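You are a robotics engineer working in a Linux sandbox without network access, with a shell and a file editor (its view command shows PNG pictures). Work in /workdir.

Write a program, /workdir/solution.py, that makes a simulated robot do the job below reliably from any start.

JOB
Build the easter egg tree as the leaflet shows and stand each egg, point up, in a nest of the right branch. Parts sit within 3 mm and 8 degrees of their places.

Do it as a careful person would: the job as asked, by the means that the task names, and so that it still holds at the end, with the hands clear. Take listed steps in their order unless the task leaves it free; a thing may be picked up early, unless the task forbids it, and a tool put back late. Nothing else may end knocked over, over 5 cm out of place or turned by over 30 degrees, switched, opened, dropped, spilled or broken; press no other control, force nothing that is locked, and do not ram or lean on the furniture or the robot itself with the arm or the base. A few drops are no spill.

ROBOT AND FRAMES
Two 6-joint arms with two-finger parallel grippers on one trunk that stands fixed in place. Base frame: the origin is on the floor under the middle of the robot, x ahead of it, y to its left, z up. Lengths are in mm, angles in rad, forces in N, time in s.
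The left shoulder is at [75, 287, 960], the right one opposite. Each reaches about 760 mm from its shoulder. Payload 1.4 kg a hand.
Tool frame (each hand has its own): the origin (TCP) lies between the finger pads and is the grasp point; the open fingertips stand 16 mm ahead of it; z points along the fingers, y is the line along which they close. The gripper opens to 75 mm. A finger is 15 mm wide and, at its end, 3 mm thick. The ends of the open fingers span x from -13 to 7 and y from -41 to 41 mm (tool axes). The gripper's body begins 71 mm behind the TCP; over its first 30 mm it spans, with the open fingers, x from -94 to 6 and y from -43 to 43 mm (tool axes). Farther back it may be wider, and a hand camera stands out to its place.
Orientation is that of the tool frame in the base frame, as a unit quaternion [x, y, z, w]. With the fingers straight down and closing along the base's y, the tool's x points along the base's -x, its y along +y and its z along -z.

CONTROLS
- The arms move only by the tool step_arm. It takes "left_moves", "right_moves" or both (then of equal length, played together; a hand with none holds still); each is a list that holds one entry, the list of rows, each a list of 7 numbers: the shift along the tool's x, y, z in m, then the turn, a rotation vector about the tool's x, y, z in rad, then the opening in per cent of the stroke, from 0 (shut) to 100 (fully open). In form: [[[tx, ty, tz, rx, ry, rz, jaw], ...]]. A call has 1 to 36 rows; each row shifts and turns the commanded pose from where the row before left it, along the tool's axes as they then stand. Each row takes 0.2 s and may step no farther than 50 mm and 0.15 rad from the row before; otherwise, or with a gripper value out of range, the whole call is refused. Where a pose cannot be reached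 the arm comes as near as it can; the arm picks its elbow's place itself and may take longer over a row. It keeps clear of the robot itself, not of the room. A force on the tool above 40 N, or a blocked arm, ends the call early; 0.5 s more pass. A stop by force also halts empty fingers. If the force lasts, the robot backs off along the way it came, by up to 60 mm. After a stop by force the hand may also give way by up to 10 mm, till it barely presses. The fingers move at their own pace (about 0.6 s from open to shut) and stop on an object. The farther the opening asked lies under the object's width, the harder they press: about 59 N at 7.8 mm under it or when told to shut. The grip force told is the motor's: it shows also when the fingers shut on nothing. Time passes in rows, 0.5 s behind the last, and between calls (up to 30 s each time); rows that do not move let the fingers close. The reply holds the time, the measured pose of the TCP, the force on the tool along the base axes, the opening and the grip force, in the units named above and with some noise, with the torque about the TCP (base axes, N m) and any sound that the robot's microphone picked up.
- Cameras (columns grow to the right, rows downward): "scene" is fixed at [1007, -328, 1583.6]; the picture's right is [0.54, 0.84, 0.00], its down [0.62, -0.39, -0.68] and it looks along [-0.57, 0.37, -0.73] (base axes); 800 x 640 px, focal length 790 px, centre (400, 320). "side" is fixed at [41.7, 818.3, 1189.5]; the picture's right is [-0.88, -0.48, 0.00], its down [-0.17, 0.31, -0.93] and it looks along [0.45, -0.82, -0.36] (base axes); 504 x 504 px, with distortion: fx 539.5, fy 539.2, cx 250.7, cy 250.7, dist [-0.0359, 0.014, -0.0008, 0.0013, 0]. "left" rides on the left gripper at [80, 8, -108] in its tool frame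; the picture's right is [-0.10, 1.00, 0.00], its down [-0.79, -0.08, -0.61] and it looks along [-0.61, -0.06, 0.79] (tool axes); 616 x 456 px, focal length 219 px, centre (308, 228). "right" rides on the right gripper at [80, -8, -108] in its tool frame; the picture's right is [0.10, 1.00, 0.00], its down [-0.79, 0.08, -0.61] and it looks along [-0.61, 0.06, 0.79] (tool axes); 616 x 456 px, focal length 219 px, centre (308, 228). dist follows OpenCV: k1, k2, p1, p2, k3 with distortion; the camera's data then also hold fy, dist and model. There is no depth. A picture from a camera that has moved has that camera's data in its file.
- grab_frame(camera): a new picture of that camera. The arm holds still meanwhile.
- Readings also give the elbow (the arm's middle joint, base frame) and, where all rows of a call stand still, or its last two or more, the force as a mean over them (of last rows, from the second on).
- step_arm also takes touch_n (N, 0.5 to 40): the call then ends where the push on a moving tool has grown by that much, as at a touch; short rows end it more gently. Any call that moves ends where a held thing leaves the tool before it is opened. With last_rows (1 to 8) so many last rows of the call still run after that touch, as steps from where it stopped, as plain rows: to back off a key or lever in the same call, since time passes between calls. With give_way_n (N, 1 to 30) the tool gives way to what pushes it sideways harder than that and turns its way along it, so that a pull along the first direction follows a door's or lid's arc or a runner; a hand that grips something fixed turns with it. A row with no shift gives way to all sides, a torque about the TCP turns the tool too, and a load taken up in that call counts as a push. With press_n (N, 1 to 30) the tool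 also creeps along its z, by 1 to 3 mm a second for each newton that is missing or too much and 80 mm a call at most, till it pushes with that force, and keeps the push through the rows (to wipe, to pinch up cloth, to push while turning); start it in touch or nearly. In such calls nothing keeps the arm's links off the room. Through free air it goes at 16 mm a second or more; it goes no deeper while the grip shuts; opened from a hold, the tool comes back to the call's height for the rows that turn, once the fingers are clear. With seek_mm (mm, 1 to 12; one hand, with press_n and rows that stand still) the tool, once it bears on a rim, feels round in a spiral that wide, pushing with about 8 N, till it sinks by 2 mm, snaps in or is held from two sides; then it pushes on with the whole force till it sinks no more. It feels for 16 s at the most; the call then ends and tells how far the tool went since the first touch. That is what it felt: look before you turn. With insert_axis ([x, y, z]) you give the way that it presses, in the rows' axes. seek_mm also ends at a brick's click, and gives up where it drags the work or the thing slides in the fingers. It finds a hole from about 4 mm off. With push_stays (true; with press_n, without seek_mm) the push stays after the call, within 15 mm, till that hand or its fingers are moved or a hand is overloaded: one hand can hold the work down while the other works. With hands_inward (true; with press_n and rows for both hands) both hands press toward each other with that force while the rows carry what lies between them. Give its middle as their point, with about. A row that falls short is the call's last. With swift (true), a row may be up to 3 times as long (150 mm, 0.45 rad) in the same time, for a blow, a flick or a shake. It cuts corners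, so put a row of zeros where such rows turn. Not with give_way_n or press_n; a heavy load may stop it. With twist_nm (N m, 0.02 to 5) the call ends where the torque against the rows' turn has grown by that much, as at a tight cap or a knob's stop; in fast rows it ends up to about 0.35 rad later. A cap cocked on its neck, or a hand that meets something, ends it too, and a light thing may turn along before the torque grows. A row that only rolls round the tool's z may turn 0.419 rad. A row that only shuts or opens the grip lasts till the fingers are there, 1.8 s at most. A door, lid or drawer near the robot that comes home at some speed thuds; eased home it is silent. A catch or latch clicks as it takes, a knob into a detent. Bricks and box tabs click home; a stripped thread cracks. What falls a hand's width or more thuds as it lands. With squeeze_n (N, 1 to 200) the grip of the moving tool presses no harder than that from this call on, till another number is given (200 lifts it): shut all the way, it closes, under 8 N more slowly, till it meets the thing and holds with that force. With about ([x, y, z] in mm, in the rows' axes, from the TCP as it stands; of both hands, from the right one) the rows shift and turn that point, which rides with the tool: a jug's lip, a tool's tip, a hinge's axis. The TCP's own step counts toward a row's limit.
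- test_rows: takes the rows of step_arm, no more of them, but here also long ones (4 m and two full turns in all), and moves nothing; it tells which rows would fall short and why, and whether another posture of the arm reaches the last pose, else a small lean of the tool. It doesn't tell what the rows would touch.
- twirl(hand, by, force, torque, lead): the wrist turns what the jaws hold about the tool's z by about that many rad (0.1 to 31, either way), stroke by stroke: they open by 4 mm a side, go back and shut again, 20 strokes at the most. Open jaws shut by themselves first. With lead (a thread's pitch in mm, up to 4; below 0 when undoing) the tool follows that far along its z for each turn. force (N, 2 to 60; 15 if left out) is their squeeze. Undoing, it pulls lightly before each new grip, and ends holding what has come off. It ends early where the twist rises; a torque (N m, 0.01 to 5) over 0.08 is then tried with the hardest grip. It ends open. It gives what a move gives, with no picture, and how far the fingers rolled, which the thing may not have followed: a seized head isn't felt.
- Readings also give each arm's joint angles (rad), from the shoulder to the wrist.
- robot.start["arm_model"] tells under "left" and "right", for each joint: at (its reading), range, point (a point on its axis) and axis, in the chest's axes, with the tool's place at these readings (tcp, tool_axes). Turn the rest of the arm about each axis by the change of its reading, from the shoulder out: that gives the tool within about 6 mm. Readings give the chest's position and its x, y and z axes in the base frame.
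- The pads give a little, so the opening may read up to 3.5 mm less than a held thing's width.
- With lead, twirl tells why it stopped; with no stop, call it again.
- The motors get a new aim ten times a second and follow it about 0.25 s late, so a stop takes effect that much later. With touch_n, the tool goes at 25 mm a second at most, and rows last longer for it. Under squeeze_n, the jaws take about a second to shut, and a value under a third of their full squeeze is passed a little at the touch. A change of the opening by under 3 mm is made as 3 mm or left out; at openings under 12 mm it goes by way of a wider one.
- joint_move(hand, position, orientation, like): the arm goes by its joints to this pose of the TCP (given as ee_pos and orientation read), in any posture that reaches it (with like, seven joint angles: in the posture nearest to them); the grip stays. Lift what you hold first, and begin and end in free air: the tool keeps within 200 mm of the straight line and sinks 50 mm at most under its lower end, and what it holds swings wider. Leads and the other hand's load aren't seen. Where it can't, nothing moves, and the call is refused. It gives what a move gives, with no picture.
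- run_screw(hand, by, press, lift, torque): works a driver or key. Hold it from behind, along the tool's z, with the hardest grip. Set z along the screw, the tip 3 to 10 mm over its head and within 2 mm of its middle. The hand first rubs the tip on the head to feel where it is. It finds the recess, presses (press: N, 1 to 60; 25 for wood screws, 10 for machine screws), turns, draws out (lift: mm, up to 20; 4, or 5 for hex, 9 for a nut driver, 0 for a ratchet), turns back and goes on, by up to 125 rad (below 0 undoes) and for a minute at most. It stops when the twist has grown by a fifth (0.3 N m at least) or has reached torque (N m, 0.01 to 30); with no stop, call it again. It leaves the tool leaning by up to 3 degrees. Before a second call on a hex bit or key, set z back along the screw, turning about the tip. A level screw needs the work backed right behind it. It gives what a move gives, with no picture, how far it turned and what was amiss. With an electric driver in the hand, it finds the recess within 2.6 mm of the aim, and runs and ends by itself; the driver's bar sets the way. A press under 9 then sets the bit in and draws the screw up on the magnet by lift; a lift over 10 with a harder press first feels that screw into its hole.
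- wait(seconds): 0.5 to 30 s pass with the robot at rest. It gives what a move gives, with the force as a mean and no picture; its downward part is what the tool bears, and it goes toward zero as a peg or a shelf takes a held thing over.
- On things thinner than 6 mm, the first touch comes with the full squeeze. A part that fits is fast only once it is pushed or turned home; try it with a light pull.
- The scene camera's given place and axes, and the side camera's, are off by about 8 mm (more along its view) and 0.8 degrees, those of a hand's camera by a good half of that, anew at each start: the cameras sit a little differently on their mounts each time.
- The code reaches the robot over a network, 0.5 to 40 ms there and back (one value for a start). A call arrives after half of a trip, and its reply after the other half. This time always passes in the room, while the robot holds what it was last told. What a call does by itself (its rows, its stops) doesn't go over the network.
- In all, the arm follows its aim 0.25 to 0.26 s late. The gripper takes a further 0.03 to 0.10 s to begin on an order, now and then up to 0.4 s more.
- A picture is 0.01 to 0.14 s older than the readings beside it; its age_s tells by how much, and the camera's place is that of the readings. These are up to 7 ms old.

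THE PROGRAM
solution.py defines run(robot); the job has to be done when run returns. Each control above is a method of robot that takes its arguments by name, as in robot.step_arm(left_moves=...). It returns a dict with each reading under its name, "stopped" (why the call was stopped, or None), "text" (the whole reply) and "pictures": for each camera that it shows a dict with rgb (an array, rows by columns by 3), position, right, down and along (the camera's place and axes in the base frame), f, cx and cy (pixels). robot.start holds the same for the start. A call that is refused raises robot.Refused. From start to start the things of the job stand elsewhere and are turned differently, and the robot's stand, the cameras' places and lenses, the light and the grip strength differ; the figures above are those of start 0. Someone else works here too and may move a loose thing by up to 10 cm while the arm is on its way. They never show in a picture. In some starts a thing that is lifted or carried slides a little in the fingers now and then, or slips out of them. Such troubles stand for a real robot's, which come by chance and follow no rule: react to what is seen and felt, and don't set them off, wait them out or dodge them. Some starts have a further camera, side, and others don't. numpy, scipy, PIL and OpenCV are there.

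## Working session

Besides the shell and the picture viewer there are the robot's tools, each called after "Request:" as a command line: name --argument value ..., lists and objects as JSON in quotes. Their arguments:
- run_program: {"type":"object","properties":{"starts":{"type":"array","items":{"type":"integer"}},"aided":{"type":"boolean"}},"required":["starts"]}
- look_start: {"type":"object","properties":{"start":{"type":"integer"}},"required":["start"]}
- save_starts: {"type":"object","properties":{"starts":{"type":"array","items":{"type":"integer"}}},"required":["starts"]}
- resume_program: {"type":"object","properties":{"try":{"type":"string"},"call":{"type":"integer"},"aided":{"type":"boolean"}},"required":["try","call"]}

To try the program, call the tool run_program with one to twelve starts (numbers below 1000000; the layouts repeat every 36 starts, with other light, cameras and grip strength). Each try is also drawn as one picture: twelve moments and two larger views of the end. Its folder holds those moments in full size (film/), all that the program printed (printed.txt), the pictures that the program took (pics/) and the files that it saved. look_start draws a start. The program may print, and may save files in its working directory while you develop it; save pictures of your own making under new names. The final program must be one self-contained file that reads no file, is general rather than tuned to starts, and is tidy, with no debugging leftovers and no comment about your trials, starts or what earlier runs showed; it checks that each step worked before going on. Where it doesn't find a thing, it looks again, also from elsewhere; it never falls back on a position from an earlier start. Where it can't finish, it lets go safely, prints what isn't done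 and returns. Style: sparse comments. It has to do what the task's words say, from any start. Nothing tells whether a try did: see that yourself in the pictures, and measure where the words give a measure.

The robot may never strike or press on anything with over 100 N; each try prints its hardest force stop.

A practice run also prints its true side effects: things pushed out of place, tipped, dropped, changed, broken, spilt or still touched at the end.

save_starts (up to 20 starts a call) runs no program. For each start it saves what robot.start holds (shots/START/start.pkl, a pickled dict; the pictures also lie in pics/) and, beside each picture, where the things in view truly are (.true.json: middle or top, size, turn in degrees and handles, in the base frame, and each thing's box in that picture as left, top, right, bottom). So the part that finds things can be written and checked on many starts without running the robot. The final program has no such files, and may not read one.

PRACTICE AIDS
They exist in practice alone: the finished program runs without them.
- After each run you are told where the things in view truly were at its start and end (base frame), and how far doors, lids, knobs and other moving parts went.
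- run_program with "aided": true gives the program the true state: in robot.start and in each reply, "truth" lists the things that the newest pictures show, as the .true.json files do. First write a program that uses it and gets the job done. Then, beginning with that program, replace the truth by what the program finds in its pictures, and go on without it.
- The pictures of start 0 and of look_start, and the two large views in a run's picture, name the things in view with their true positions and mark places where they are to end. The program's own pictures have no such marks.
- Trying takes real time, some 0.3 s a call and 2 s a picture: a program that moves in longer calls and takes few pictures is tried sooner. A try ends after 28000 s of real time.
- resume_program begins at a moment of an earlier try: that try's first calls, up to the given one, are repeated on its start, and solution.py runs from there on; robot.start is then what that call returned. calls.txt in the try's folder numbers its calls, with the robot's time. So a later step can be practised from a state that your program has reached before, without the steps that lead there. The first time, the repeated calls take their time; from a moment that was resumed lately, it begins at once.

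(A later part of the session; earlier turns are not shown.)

Request:
run_program --starts '[112,122,126,117,135,119,143,110,115,116,109,123]' --aided true

```text
start 112: the program ran to its end; ended at 1206 s after 704 calls; force stops 0; side effects: none; picture: runs/014_start112/film.png
truly, at the start (base frame, mm): trunk piece middle [327.0, -74.0, 754.0], turned 73.0 degrees; long branch middle [620.0, 285.0, 760.0], turned -90.0 degrees; red easter egg middle [620.0, -115.0, 779.0], turned -90.0 degrees; red easter egg middle [540.0, -115.0, 779.0], turned -90.0 degrees; trunk piece middle [440.0, -127.0, 783.0], turned -90.0 degrees; middle branch middle [540.0, 285.0, 760.0], turned -90.0 degrees; blue easter egg middle [620.0, -190.0, 779.0], turned -90.0 degrees; blue easter egg middle [540.0, -190.0, 779.0], turned -90.0 degrees; trunk piece middle [498.0, -359.0, 753.0], turned 96.0 degrees; short branch middle [460.0, 285.0, 760.0], turned -90.0 degrees; yellow easter egg middle [620.0, -265.0, 779.0], turned -90.0 degrees; yellow easter egg middle [540.0, -265.0, 779.0], turned -90.0 degrees; wooden bird middle [440.0, -260.0, 782.0], turned -90.0 degrees; pale work board middle [520.0, 60.0, 750.0], turned -90.0 degrees; egg tree foot middle [540.0, 60.0, 773.0], turned -90.0 degrees
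truly, at the end (base frame, mm): trunk piece middle [539.0, 60.0, 855.0], turned -90.0 degrees; long branch middle [540.0, 61.0, 820.0], turned -89.0 degrees; red easter egg middle [541.0, -51.0, 845.0], turned -57.0 degrees; red easter egg middle [540.0, 172.0, 845.0], turned -173.0 degrees; trunk piece middle [540.0, 60.0, 809.0], turned -90.0 degrees; middle branch middle [539.0, 60.0, 866.0], turned 2.0 degrees; blue easter egg middle [452.0, 56.0, 891.0], turned -72.0 degrees; blue easter egg middle [625.0, 65.0, 891.0], turned 23.0 degrees; trunk piece middle [540.0, 60.0, 901.0], turned -3.0 degrees; short branch middle [539.0, 60.0, 912.0], turned -95.0 degrees; yellow easter egg middle [535.0, 4.0, 937.0], turned -58.0 degrees; yellow easter egg middle [546.0, 117.0, 937.0], turned -60.0 degrees; wooden bird middle [540.0, 61.0, 945.0], turned -92.0 degrees
truly, parts that move: brown mailer left front ear turns from 90 (shut) to 0 (open) degrees: -0 at the start, -0 to -0 on the way, -0 at the end
the yellow egg is not where it was
the yellow egg is turned otherwise than it seemed

start 122: the program ran to its end; ended at 1401 s after 760 calls; force stops 1, the hardest at 40 N; side effects: tree yellow2 is still touched; picture: runs/014_start122/film.png
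truly, at the start (base frame, mm): trunk piece middle [417.0, -101.0, 783.0], turned -25.0 degrees; long branch middle [620.0, 185.0, 760.0], turned -90.0 degrees; red easter egg middle [620.0, -215.0, 779.0], turned -90.0 degrees; red easter egg middle [540.0, -215.0, 779.0], turned -90.0 degrees; trunk piece middle [440.0, -227.0, 783.0], turned -90.0 degrees; middle branch middle [540.0, 185.0, 760.0], turned -90.0 degrees; blue easter egg middle [620.0, -290.0, 779.0], turned -90.0 degrees; blue easter egg middle [540.0, -290.0, 779.0], turned -90.0 degrees; trunk piece middle [583.0, -130.0, 783.0], turned 161.0 degrees; short branch middle [460.0, 185.0, 760.0], turned -90.0 degrees; yellow easter egg middle [620.0, -365.0, 779.0], turned -90.0 degrees; yellow easter egg middle [540.0, -365.0, 779.0], turned -90.0 degrees; wooden bird middle [440.0, -360.0, 782.0], turned -90.0 degrees; pale work board middle [520.0, -40.0, 750.0], turned -90.0 degrees; egg tree foot middle [540.0, -40.0, 773.0], turned -90.0 degrees
truly, at the end (base frame, mm): trunk piece middle [540.0, -40.0, 855.0], turned 4.0 degrees; long branch middle [540.0, -40.0, 820.0], turned -88.0 degrees; red easter egg middle [545.0, -150.0, 845.0], turned -39.0 degrees; red easter egg middle [538.0, 68.0, 845.0], turned -154.0 degrees; trunk piece middle [540.0, -40.0, 901.0], turned -82.0 degrees; middle branch middle [539.0, -39.0, 866.0], turned 4.0 degrees; blue easter egg middle [453.0, -44.0, 891.0], turned -49.0 degrees; blue easter egg middle [626.0, -34.0, 891.0], turned -10.0 degrees; trunk piece middle [540.0, -40.0, 809.0], turned -88.0 degrees; short branch middle [540.0, -40.0, 912.0], turned -79.0 degrees; yellow easter egg middle [620.0, -365.0, 779.0], turned -90.0 degrees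; yellow easter egg middle [538.0, -214.0, 780.0], turned -13.0 degrees; wooden bird middle [540.0, -40.0, 945.0], turned -84.0 degrees; egg tree foot middle [540.0, -40.0, 773.0], turned -90.0 degrees; pale work board middle [520.0, -40.0, 750.0], turned -90.0 degrees; egg tree leaflet middle [871.0, 11.0, 873.0], turned -78.0 degrees
truly, parts that move: brown mailer left front ear turns from 90 (shut) to 0 (open) degrees: -0 at the start, -0 to -0 on the way, -0 at the end
the left arm cannot reach
the blue egg is held awkwardly
the blue egg is turned otherwise than it seemed
the yellow egg has turned in the fingers
CRASH ^^^^^^^^^^^^^^^^^^^^^^
  File "solution.py", line 933, in send
    reply = self.robot.step_arm(**{self.name + '_moves': [rows[i:i + 36]]}, **options)
  File "solution.py", line 2024, in g
    if _T[0] > _CAP: raise TimeoutError('cap')
                     ^^^^^^^^^^^^^^^^^^^^^^^^^
TimeoutError: cap

start 126: the program ran to its end; ended at 935 s after 560 calls; force stops 0; side effects: none; picture: runs/014_start126/film.png
truly, at the start (base frame, mm): trunk piece middle [420.0, 14.0, 783.0], turned -14.0 degrees; long branch middle [620.0, 335.0, 760.0], turned -90.0 degrees; red easter egg middle [620.0, -65.0, 779.0], turned -90.0 degrees; red easter egg middle [540.0, -65.0, 779.0], turned -90.0 degrees; trunk piece middle [440.0, -77.0, 783.0], turned -90.0 degrees; middle branch middle [540.0, 335.0, 760.0], turned -90.0 degrees; blue easter egg middle [620.0, -140.0, 779.0], turned -90.0 degrees; blue easter egg middle [540.0, -140.0, 779.0], turned -90.0 degrees; trunk piece middle [440.0, -139.0, 783.0], turned -90.0 degrees; short branch middle [416.0, 326.0, 760.0], turned -145.0 degrees; yellow easter egg middle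 [620.0, -215.0, 779.0], turned -90.0 degrees; yellow easter egg middle [540.0, -215.0, 779.0], turned -90.0 degrees; wooden bird middle [440.0, -210.0, 782.0], turned -90.0 degrees; pale work board middle [520.0, 110.0, 750.0], turned -90.0 degrees; egg tree foot middle [540.0, 110.0, 773.0], turned -90.0 degrees
truly, at the end (base frame, mm): trunk piece middle [540.0, 110.0, 809.0], turned 1.0 degrees; long branch middle [540.0, 110.0, 820.0], turned -90.0 degrees; red easter egg middle [539.0, -2.0, 845.0], turned -30.0 degrees; red easter egg middle [539.0, 221.0, 845.0], turned -156.0 degrees; trunk piece middle [539.0, 110.0, 855.0], turned -90.0 degrees; middle branch middle [539.0, 110.0, 866.0], turned 1.0 degrees; blue easter egg middle [454.0, 110.0, 891.0], turned -38.0 degrees; blue easter egg middle [626.0, 110.0, 891.0], turned -168.0 degrees; trunk piece middle [539.0, 110.0, 901.0], turned -91.0 degrees; short branch middle [539.0, 110.0, 912.0], turned 86.0 degrees; yellow easter egg middle [535.0, 52.0, 937.0], turned -76.0 degrees; yellow easter egg middle [544.0, 166.0, 937.0], turned -78.0 degrees; wooden bird middle [539.0, 110.0, 945.0], turned -92.0 degrees
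truly, parts that move: brown mailer left outer wall turns from 90 (shut) to 0 (open) degrees: 0 at the start, 0 to 0 on the way, 0 at the end

start 117: the program ran to its end; ended at 1085 s after 755 calls; force stops 0; side effects: none; picture: runs/014_start117/film.png
truly, at the start (base frame, mm): trunk piece middle [339.0, 28.0, 783.0], turned -44.0 degrees; long branch middle [570.0, 335.0, 760.0], turned -90.0 degrees; red easter egg middle [570.0, -65.0, 779.0], turned -90.0 degrees; red easter egg middle [490.0, -65.0, 779.0], turned -90.0 degrees; trunk piece middle [390.0, -77.0, 783.0], turned -90.0 degrees; middle branch middle [490.0, 335.0, 760.0], turned -90.0 degrees; blue easter egg middle [570.0, -140.0, 779.0], turned -90.0 degrees; blue easter egg middle [490.0, -140.0, 779.0], turned -90.0 degrees; trunk piece middle [310.0, -318.0, 754.0], turned -170.0 degrees; short branch middle [410.0, 335.0, 760.0], turned -90.0 degrees; yellow easter egg middle [570.0, -215.0, 779.0], turned -90.0 degrees; yellow easter egg middle [490.0, -215.0, 779.0], turned -90.0 degrees; wooden bird middle [390.0, -210.0, 782.0], turned -90.0 degrees; egg tree foot middle [490.0, 110.0, 773.0], turned -90.0 degrees; pale work board middle [470.0, 110.0, 750.0], turned -90.0 degrees
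truly, at the end (base frame, mm): trunk piece middle [490.0, 110.0, 809.0], turned -2.0 degrees; long branch middle [490.0, 110.0, 820.0], turned 88.0 degrees; red easter egg middle [489.0, -1.0, 845.0], turned -28.0 degrees; red easter egg middle [492.0, 219.0, 845.0], turned -157.0 degrees; trunk piece middle [490.0, 110.0, 855.0], turned -92.0 degrees; middle branch middle [489.0, 110.0, 866.0], turned 179.0 degrees; blue easter egg middle [405.0, 112.0, 891.0], turned -111.0 degrees; blue easter egg middle [575.0, 107.0, 891.0], turned -117.0 degrees; trunk piece middle [489.0, 110.0, 901.0], turned -92.0 degrees; short branch middle [489.0, 110.0, 912.0], turned 88.0 degrees; yellow easter egg middle [489.0, 54.0, 937.0], turned -68.0 degrees; yellow easter egg middle [491.0, 166.0, 937.0], turned -77.0 degrees; wooden bird middle [490.0, 110.0, 945.0], turned -92.0 degrees

start 135: the program ran to its end; ended at 1400 s after 932 calls; force stops 0; side effects: tree yellow2 is still touched; picture: runs/014_start135/film.png
truly, at the start (base frame, mm): trunk piece middle [231.0, 108.0, 783.0], turned -71.0 degrees; long branch middle [470.0, 385.0, 760.0], turned -90.0 degrees; red easter egg middle [470.0, -15.0, 779.0], turned -90.0 degrees; red easter egg middle [390.0, -15.0, 779.0], turned -90.0 degrees; trunk piece middle [257.0, -258.0, 753.0], turned -82.0 degrees; middle branch middle [390.0, 385.0, 760.0], turned -90.0 degrees; blue easter egg middle [470.0, -90.0, 779.0], turned -90.0 degrees; blue easter egg middle [390.0, -90.0, 779.0], turned -90.0 degrees; trunk piece middle [331.0, -261.0, 753.0], turned -174.0 degrees; short branch middle [246.0, 374.0, 760.0], turned -147.0 degrees; yellow easter egg middle [470.0, -165.0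, 779.0], turned -90.0 degrees; yellow easter egg middle [390.0, -165.0, 779.0], turned -90.0 degrees; wooden bird middle [290.0, -160.0, 782.0], turned -90.0 degrees; egg tree foot middle [390.0, 160.0, 773.0], turned -90.0 degrees; pale work board middle [370.0, 160.0, 750.0], turned -90.0 degrees; egg tree leaflet middle [670.0, 209.0, 873.0], turned -86.0 degrees
truly, at the end (base frame, mm): trunk piece middle [390.0, 160.0, 809.0], turned -90.0 degrees; long branch middle [390.0, 161.0, 820.0], turned -93.0 degrees; red easter egg middle [385.0, 50.0, 845.0], turned -82.0 degrees; red easter egg middle [396.0, 270.0, 845.0], turned 16.0 degrees; trunk piece middle [232.0, 216.0, 767.0], turned -138.0 degrees; middle branch middle [390.0, 160.0, 866.0], turned -178.0 degrees; blue easter egg middle [304.0, 151.0, 888.0], turned -35.0 degrees; blue easter egg middle [468.0, 165.0, 891.0], turned 149.0 degrees; trunk piece middle [390.0, 160.0, 855.0], turned -90.0 degrees; short branch middle [244.0, 202.0, 769.0], turned -141.0 degrees; yellow easter egg middle [470.0, -165.0, 779.0], turned -90.0 degrees; yellow easter egg middle [386.0, 217.0, 929.0], turned 177.0 degrees; wooden bird middle [297.0, 123.0, 764.0], turned -80.0 degrees; egg tree foot middle [390.0, 160.0, 773.0], turned -90.0 degrees; pale work board middle [370.0, 160.0, 750.0], turned -90.0 degrees; egg tree leaflet middle [670.0, 209.0, 873.0], turned -86.0 degrees
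the trunk piece does not go on to the peg
the left arm stopped: left hand out of reach, approached as far as the arm can
the yellow egg is turned otherwise than it seemed
the yellow egg does not go down into the nest
CRASH ^^^^^^^^^^^^^^^^^^^^^^
  File "solution.py", line 933, in send
    reply = self.robot.step_arm(**{self.name + '_moves': [rows[i:i + 36]]}, **options)
  File "solution.py", line 2024, in g
    if _T[0] > _CAP: raise TimeoutError('cap')
                     ^^^^^^^^^^^^^^^^^^^^^^^^^
TimeoutError: cap

start 119: the program ran to its end; ended at 903 s after 547 calls; force stops 0; side effects: none; picture: runs/014_start119/film.png
truly, at the start (base frame, mm): trunk piece middle [281.0, 94.0, 754.0], turned -86.0 degrees; long branch middle [570.0, 385.0, 760.0], turned -90.0 degrees; red easter egg middle [570.0, -15.0, 779.0], turned -90.0 degrees; red easter egg middle [490.0, -15.0, 779.0], turned -90.0 degrees; trunk piece middle [390.0, -27.0, 783.0], turned -90.0 degrees; middle branch middle [490.0, 385.0, 760.0], turned -90.0 degrees; blue easter egg middle [570.0, -90.0, 779.0], turned -90.0 degrees; blue easter egg middle [490.0, -90.0, 779.0], turned -90.0 degrees; trunk piece middle [390.0, -89.0, 783.0], turned -90.0 degrees; short branch middle [410.0, 385.0, 760.0], turned -90.0 degrees; yellow easter egg middle [570.0, -165.0, 779.0], turned -90.0 degrees; yellow easter egg middle [490.0, -165.0, 779.0], turned -90.0 degrees; wooden bird middle [390.0, -160.0, 782.0], turned -90.0 degrees; egg tree foot middle [490.0, 160.0, 773.0], turned -90.0 degrees; pale work board middle [470.0, 160.0, 750.0], turned -90.0 degrees
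truly, at the end (base frame, mm): trunk piece middle [490.0, 160.0, 809.0], turned 88.0 degrees; long branch middle [490.0, 160.0, 820.0], turned -92.0 degrees; red easter egg middle [487.0, 48.0, 845.0], turned -58.0 degrees; red easter egg middle [495.0, 270.0, 845.0], turned 145.0 degrees; trunk piece middle [490.0, 160.0, 855.0], turned -91.0 degrees; middle branch middle [490.0, 160.0, 866.0], turned 0.0 degrees; blue easter egg middle [404.0, 158.0, 891.0], turned -91.0 degrees; blue easter egg middle [577.0, 159.0, 891.0], turned -118.0 degrees; trunk piece middle [490.0, 160.0, 901.0], turned -91.0 degrees; short branch middle [490.0, 160.0, 912.0], turned 89.0 degrees; yellow easter egg middle [488.0, 102.0, 937.0], turned -81.0 degrees; yellow easter egg middle [491.0, 219.0, 937.0], turned -78.0 degrees; wooden bird middle [490.0, 160.0, 945.0], turned -91.0 degrees; egg tree foot middle [490.0, 160.0, 773.0], turned -90.0 degrees; pale work board middle [470.0, 160.0, 750.0], turned -90.0 degrees

start 143: the program ran to its end; ended at 1066 s after 678 calls; force stops 0; side effects: none; picture: runs/014_start143/film.png
truly, at the start (base frame, mm): trunk piece middle [290.0, -115.0, 783.0], turned -90.0 degrees; long branch middle [470.0, 235.0, 760.0], turned -90.0 degrees; red easter egg middle [470.0, -165.0, 779.0], turned -90.0 degrees; red easter egg middle [390.0, -165.0, 779.0], turned -90.0 degrees; trunk piece middle [257.0, -70.0, 783.0], turned 57.0 degrees; middle branch middle [390.0, 235.0, 760.0], turned -90.0 degrees; blue easter egg middle [470.0, -240.0, 779.0], turned -90.0 degrees; blue easter egg middle [390.0, -240.0, 779.0], turned -90.0 degrees; trunk piece middle [411.0, -406.0, 754.0], turned -7.0 degrees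; short branch middle [310.0, 235.0, 760.0], turned -90.0 degrees; yellow easter egg middle [470.0, -315.0, 779.0], turned -90.0 degrees; yellow easter egg middle [390.0, -315.0, 779.0], turned -90.0 degrees; wooden bird middle [290.0, -310.0, 782.0], turned -90.0 degrees; egg tree foot middle [390.0, 10.0, 773.0], turned -90.0 degrees; pale work board middle [370.0, 10.0, 750.0], turned -90.0 degrees
truly, at the end (base frame, mm): trunk piece middle [390.0, 9.0, 855.0], turned -90.0 degrees; long branch middle [391.0, 9.0, 820.0], turned 90.0 degrees; red easter egg middle [393.0, -101.0, 845.0], turned -76.0 degrees; red easter egg middle [390.0, 118.0, 845.0], turned 166.0 degrees; trunk piece middle [390.0, 10.0, 809.0], turned -90.0 degrees; middle branch middle [390.0, 9.0, 866.0], turned -179.0 degrees; blue easter egg middle [304.0, 8.0, 891.0], turned -105.0 degrees; blue easter egg middle [475.0, 11.0, 891.0], turned -135.0 degrees; trunk piece middle [390.0, 9.0, 901.0], turned 89.0 degrees; short branch middle [390.0, 9.0, 912.0], turned -91.0 degrees; yellow easter egg middle [389.0, -49.0, 937.0], turned -40.0 degrees; yellow easter egg middle [391.0, 67.0, 937.0], turned -3.0 degrees; wooden bird middle [391.0, 9.0, 945.0], turned -91.0 degrees
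the middle branch is not where it was
the right arm cannot reach

start 110: the program ran to its end; ended at 995 s after 655 calls; force stops 0; side effects: none; picture: runs/014_start110/film.png
truly, at the start (base frame, mm): trunk piece middle [291.0, 6.0, 783.0], turned 87.0 degrees; long branch middle [520.0, 285.0, 760.0], turned -90.0 degrees; red easter egg middle [520.0, -115.0, 779.0], turned -90.0 degrees; red easter egg middle [440.0, -115.0, 779.0], turned -90.0 degrees; trunk piece middle [340.0, -127.0, 783.0], turned -90.0 degrees; middle branch middle [440.0, 285.0, 760.0], turned -90.0 degrees; blue easter egg middle [520.0, -190.0, 779.0], turned -90.0 degrees; blue easter egg middle [440.0, -190.0, 779.0], turned -90.0 degrees; trunk piece middle [340.0, -189.0, 783.0], turned -90.0 degrees; short branch middle [320.0, 274.0, 760.0], turned 29.0 degrees; yellow easter egg middle [520.0, -265.0, 779.0], turned -90.0 degrees; yellow easter egg middle [440.0, -265.0, 779.0], turned -90.0 degrees; wooden bird middle [370.0, -376.0, 752.0], turned 85.0 degrees; egg tree foot middle [440.0, 60.0, 773.0], turned -90.0 degrees; pale work board middle [420.0, 60.0, 750.0], turned -90.0 degrees
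truly, at the end (base frame, mm): trunk piece middle [440.0, 60.0, 809.0], turned 90.0 degrees; long branch middle [440.0, 60.0, 820.0], turned 90.0 degrees; red easter egg middle [442.0, -50.0, 845.0], turned -65.0 degrees; red easter egg middle [442.0, 170.0, 845.0], turned 165.0 degrees; trunk piece middle [440.0, 60.0, 855.0], turned -92.0 degrees; middle branch middle [440.0, 61.0, 866.0], turned 178.0 degrees; blue easter egg middle [355.0, 64.0, 891.0], turned -107.0 degrees; blue easter egg middle [526.0, 58.0, 891.0], turned -124.0 degrees; trunk piece middle [440.0, 60.0, 901.0], turned -92.0 degrees; short branch middle [440.0, 60.0, 912.0], turned 86.0 degrees; yellow easter egg middle [435.0, 2.0, 937.0], turned -58.0 degrees; yellow easter egg middle [442.0, 116.0, 937.0], turned -73.0 degrees; wooden bird middle [440.0, 60.0, 945.0], turned -92.0 degrees
the red egg does not go down into the nest

start 115: the program ran to its end; ended at 1401 s after 1031 calls; force stops 0; side effects: tree middle is still touched; picture: runs/014_start115/film.png
truly, at the start (base frame, mm): trunk piece middle [390.0, -65.0, 783.0], turned -90.0 degrees; long branch middle [570.0, 285.0, 760.0], turned -90.0 degrees; red easter egg middle [570.0, -115.0, 779.0], turned -90.0 degrees; red easter egg middle [490.0, -115.0, 779.0], turned -90.0 degrees; trunk piece middle [390.0, -127.0, 783.0], turned -90.0 degrees; middle branch middle [490.0, 285.0, 760.0], turned -90.0 degrees; blue easter egg middle [570.0, -190.0, 779.0], turned -90.0 degrees; blue easter egg middle [490.0, -190.0, 779.0], turned -90.0 degrees; trunk piece middle [390.0, -189.0, 783.0], turned -90.0 degrees; short branch middle [410.0, 285.0, 760.0], turned -90.0 degrees; yellow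 easter egg middle [570.0, -265.0, 779.0], turned -90.0 degrees; yellow easter egg middle [490.0, -265.0, 779.0], turned -90.0 degrees; wooden bird middle [462.0, -365.0, 752.0], turned -93.0 degrees; pale work board middle [470.0, 60.0, 750.0], turned -90.0 degrees; egg tree foot middle [490.0, 60.0, 773.0], turned -90.0 degrees
truly, at the end (base frame, mm): trunk piece middle [491.0, 60.0, 809.0], turned -90.0 degrees; long branch middle [570.0, 285.0, 760.0], turned -90.0 degrees; red easter egg middle [570.0, -115.0, 779.0], turned -90.0 degrees; red easter egg middle [490.0, -115.0, 779.0], turned -90.0 degrees; trunk piece middle [390.0, -127.0, 783.0], turned -90.0 degrees; middle branch middle [494.0, 85.0, 853.0], turned 89.0 degrees; blue easter egg middle [570.0, -190.0, 779.0], turned -90.0 degrees; blue easter egg middle [490.0, -190.0, 779.0], turned -90.0 degrees; trunk piece middle [390.0, -189.0, 783.0], turned -90.0 degrees; short branch middle [500.0, 243.0, 760.0], turned -95.0 degrees; yellow easter egg middle [570.0, -265.0, 779.0], turned -90.0 degrees; yellow easter egg middle [490.0, -265.0, 779.0], turned -90.0 degrees; wooden bird middle [462.0, -365.0, 752.0], turned -93.0 degrees; egg tree foot middle [491.0, 60.0, 773.0], turned -90.0 degrees; pale work board middle [470.0, 60.0, 750.0], turned -90.0 degrees; egg tree leaflet middle [809.0, 109.0, 873.0], turned -96.0 degrees
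the long branch is not where it was
the long branch does not go on to the peg
the long branch does not go on to the peg
the long branch does not go on to the peg
the left arm cannot reach
the long branch does not go on to the peg
the long branch does not go on to the peg
the left arm stopped: stopped in row 5 (left hand): the held thing left the tool; the commanded pose is now the measured one
the long branch is not where it was
the long branch does not go on to the peg
CRASH ^^^^^^^^^^^^^^^^^^^^^^
  File "solution.py", line 933, in send
    reply = self.robot.step_arm(**{self.name + '_moves': [rows[i:i + 36]]}, **options)
  File "solution.py", line 2024, in g
    if _T[0] > _CAP: raise TimeoutError('cap')
                     ^^^^^^^^^^^^^^^^^^^^^^^^^
TimeoutError: cap

start 116: the program ran to its end; ended at 1296 s after 778 calls; force stops 0; side effects: none; picture: runs/014_start116/film.png
truly, at the start (base frame, mm): trunk piece middle [349.0, -109.0, 783.0], turned -179.0 degrees; long branch middle [570.0, 185.0, 760.0], turned -90.0 degrees; red easter egg middle [570.0, -215.0, 779.0], turned -90.0 degrees; red easter egg middle [490.0, -215.0, 779.0], turned -90.0 degrees; trunk piece middle [390.0, -227.0, 783.0], turned -90.0 degrees; middle branch middle [490.0, 185.0, 760.0], turned -90.0 degrees; blue easter egg middle [570.0, -290.0, 779.0], turned -90.0 degrees; blue easter egg middle [490.0, -290.0, 779.0], turned -90.0 degrees; trunk piece middle [390.0, -289.0, 783.0], turned -90.0 degrees; short branch middle [410.0, 185.0, 760.0], turned -90.0 degrees; yellow easter egg middle [570.0, -365.0, 779.0], turned -90.0 degrees; yellow easter egg middle [490.0, -365.0, 779.0], turned -90.0 degrees; wooden bird middle [390.0, -360.0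, 782.0], turned -90.0 degrees; pale work board middle [470.0, -40.0, 750.0], turned -90.0 degrees; egg tree foot middle [490.0, -40.0, 773.0], turned -90.0 degrees
truly, at the end (base frame, mm): trunk piece middle [491.0, -40.0, 809.0], turned 177.0 degrees; long branch middle [491.0, -40.0, 820.0], turned -95.0 degrees; red easter egg middle [483.0, -148.0, 845.0], turned -128.0 degrees; red easter egg middle [499.0, 70.0, 845.0], turned -130.0 degrees; trunk piece middle [490.0, -40.0, 855.0], turned 178.0 degrees; middle branch middle [490.0, -40.0, 866.0], turned -2.0 degrees; blue easter egg middle [405.0, -37.0, 891.0], turned -115.0 degrees; blue easter egg middle [574.0, -44.0, 891.0], turned -130.0 degrees; trunk piece middle [490.0, -40.0, 901.0], turned -2.0 degrees; short branch middle [490.0, -41.0, 912.0], turned -93.0 degrees; yellow easter egg middle [487.0, -96.0, 937.0], turned -47.0 degrees; yellow easter egg middle [492.0, 16.0, 937.0], turned -101.0 degrees; wooden bird middle [490.0, -41.0, 945.0], turned -92.0 degrees
the red egg has turned in the fingers
the right arm cannot reach
the red egg has turned in the fingers

start 109: the program ran to its end; ended at 1403 s after 858 calls; force stops 0; side effects: tree red2 is still touched; picture: runs/014_start109/film.png
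truly, at the start (base frame, mm): trunk piece middle [372.0, -49.0, 783.0], turned 93.0 degrees; long branch middle [570.0, 235.0, 760.0], turned -90.0 degrees; red easter egg middle [570.0, -165.0, 779.0], turned -90.0 degrees; red easter egg middle [490.0, -165.0, 779.0], turned -90.0 degrees; trunk piece middle [324.0, -83.0, 783.0], turned -68.0 degrees; middle branch middle [490.0, 235.0, 760.0], turned -90.0 degrees; blue easter egg middle [570.0, -240.0, 779.0], turned -90.0 degrees; blue easter egg middle [490.0, -240.0, 779.0], turned -90.0 degrees; trunk piece middle [390.0, -239.0, 783.0], turned -90.0 degrees; short branch middle [350.0, 228.0, 760.0], turned -69.0 degrees; yellow easter egg middle [570.0, -315.0, 779.0], turned -90.0 degrees; yellow easter egg middle [490.0, -315.0, 779.0], turned -90.0 degrees; wooden bird middle [390.0, -310.0, 782.0], turned -90.0 degrees; pale work board middle [470.0, 10.0, 750.0], turned -90.0 degrees; egg tree foot middle [490.0, 10.0, 773.0], turned -90.0 degrees
truly, at the end (base frame, mm): trunk piece middle [491.0, 10.0, 809.0], turned 92.0 degrees; long branch middle [491.0, 10.0, 820.0], turned -88.0 degrees; red easter egg middle [496.0, -102.0, 844.0], turned 162.0 degrees; red easter egg middle [486.0, 122.0, 864.0], turned 31.0 degrees; trunk piece middle [490.0, 9.0, 855.0], turned -88.0 degrees; middle branch middle [490.0, 9.0, 866.0], turned 2.0 degrees; blue easter egg middle [404.0, 5.0, 891.0], turned -103.0 degrees; blue easter egg middle [574.0, 10.0, 891.0], turned -117.0 degrees; trunk piece middle [490.0, 8.0, 901.0], turned -88.0 degrees; short branch middle [490.0, 8.0, 912.0], turned -89.0 degrees; yellow easter egg middle [570.0, -315.0, 779.0], turned -90.0 degrees; yellow easter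 egg middle [490.0, -315.0, 779.0], turned -90.0 degrees; wooden bird middle [490.0, 8.0, 945.0], turned -89.0 degrees; egg tree foot middle [491.0, 10.0, 773.0], turned -90.0 degrees; pale work board middle [470.0, 10.0, 750.0], turned -90.0 degrees; egg tree leaflet middle [801.0, 19.0, 873.0], turned -93.0 degrees
the red egg does not go down into the nest
the red egg does not go down into the nest
the red egg does not go down into the nest
the red egg does not go down into the nest
the red egg is turned otherwise than it seemed
the red egg is turned otherwise than it seemed
CRASH ^^^^^^^^^^^^^^^^^^^^^^
  File "solution.py", line 933, in send
    reply = self.robot.step_arm(**{self.name + '_moves': [rows[i:i + 36]]}, **options)
  File "solution.py", line 2024, in g
    if _T[0] > _CAP: raise TimeoutError('cap')
                     ^^^^^^^^^^^^^^^^^^^^^^^^^
TimeoutError: cap

start 123: the program ran to its end; ended at 1054 s after 632 calls; force stops 0; side effects: none; picture: runs/014_start123/film.png
truly, at the start (base frame, mm): trunk piece middle [242.0, 76.0, 783.0], turned 77.0 degrees; long branch middle [470.0, 385.0, 760.0], turned -90.0 degrees; red easter egg middle [470.0, -15.0, 779.0], turned -90.0 degrees; red easter egg middle [390.0, -15.0, 779.0], turned -90.0 degrees; trunk piece middle [290.0, -27.0, 783.0], turned -90.0 degrees; middle branch middle [390.0, 385.0, 760.0], turned -90.0 degrees; blue easter egg middle [470.0, -90.0, 779.0], turned -90.0 degrees; blue easter egg middle [390.0, -90.0, 779.0], turned -90.0 degrees; trunk piece middle [290.0, -89.0, 783.0], turned -90.0 degrees; short branch middle [295.0, 389.0, 760.0], turned -102.0 degrees; yellow easter egg middle [470.0, -165.0, 779.0], turned -90.0 degrees; yellow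 easter egg middle [390.0, -165.0, 779.0], turned -90.0 degrees; wooden bird middle [290.0, -160.0, 782.0], turned -90.0 degrees; egg tree foot middle [390.0, 160.0, 773.0], turned -90.0 degrees; pale work board middle [370.0, 160.0, 750.0], turned -90.0 degrees; egg tree leaflet middle [728.0, 140.0, 873.0], turned -88.0 degrees
truly, at the end (base frame, mm): trunk piece middle [390.0, 160.0, 809.0], turned 90.0 degrees; long branch middle [390.0, 160.0, 820.0], turned 90.0 degrees; red easter egg middle [389.0, 48.0, 845.0], turned -129.0 degrees; red easter egg middle [388.0, 270.0, 845.0], turned 46.0 degrees; trunk piece middle [389.0, 160.0, 855.0], turned 0.0 degrees; middle branch middle [389.0, 160.0, 866.0], turned 180.0 degrees; blue easter egg middle [305.0, 159.0, 891.0], turned -58.0 degrees; blue easter egg middle [474.0, 159.0, 891.0], turned -86.0 degrees; trunk piece middle [389.0, 160.0, 901.0], turned -90.0 degrees; short branch middle [389.0, 160.0, 912.0], turned 87.0 degrees; yellow easter egg middle [386.0, 102.0, 937.0], turned -73.0 degrees; yellow easter egg middle [392.0, 217.0, 937.0], turned -67.0 degrees; wooden bird middle [389.0, 159.0, 945.0], turned -90.0 degrees; egg tree foot middle [390.0, 160.0, 773.0], turned -90.0 degrees; pale work board middle [370.0, 160.0, 750.0], turned -90.0 degrees
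the blue egg is turned otherwise than it seemed
the blue egg is turned otherwise than it seemed
the blue egg is turned otherwise than it seemed
the blue egg is turned otherwise than it seemed
the blue egg is turned otherwise than it seemed
```

```bash
cd /workdir; ls; ls runs | tail -30; wc -l src/*.py
```

```text
__pycache__
build.sh
dev
pics
runs
shots
solution.py
src
src_v1
src_v2
src_v3
src_v4
start0
011_start49
011_start50
011_start51
011_start53
011_start63
011_start66
013_start72
013_start73
013_start74
013_start76
013_start79
013_start81
013_start83
013_start86
013_start87
013_start89
013_start92
013_start99
014_start109
014_start110
014_start112
014_start115
014_start116
014_start117
014_start119
014_start122
014_start123
014_start126
014_start135
014_start143
    80 src/a_geom.py
   179 src/b_shapes.py
   503 src/c_vision.py
   258 src/d_arm.py
   181 src/e_plan.py
   804 src/f_job.py
  2005 total
```

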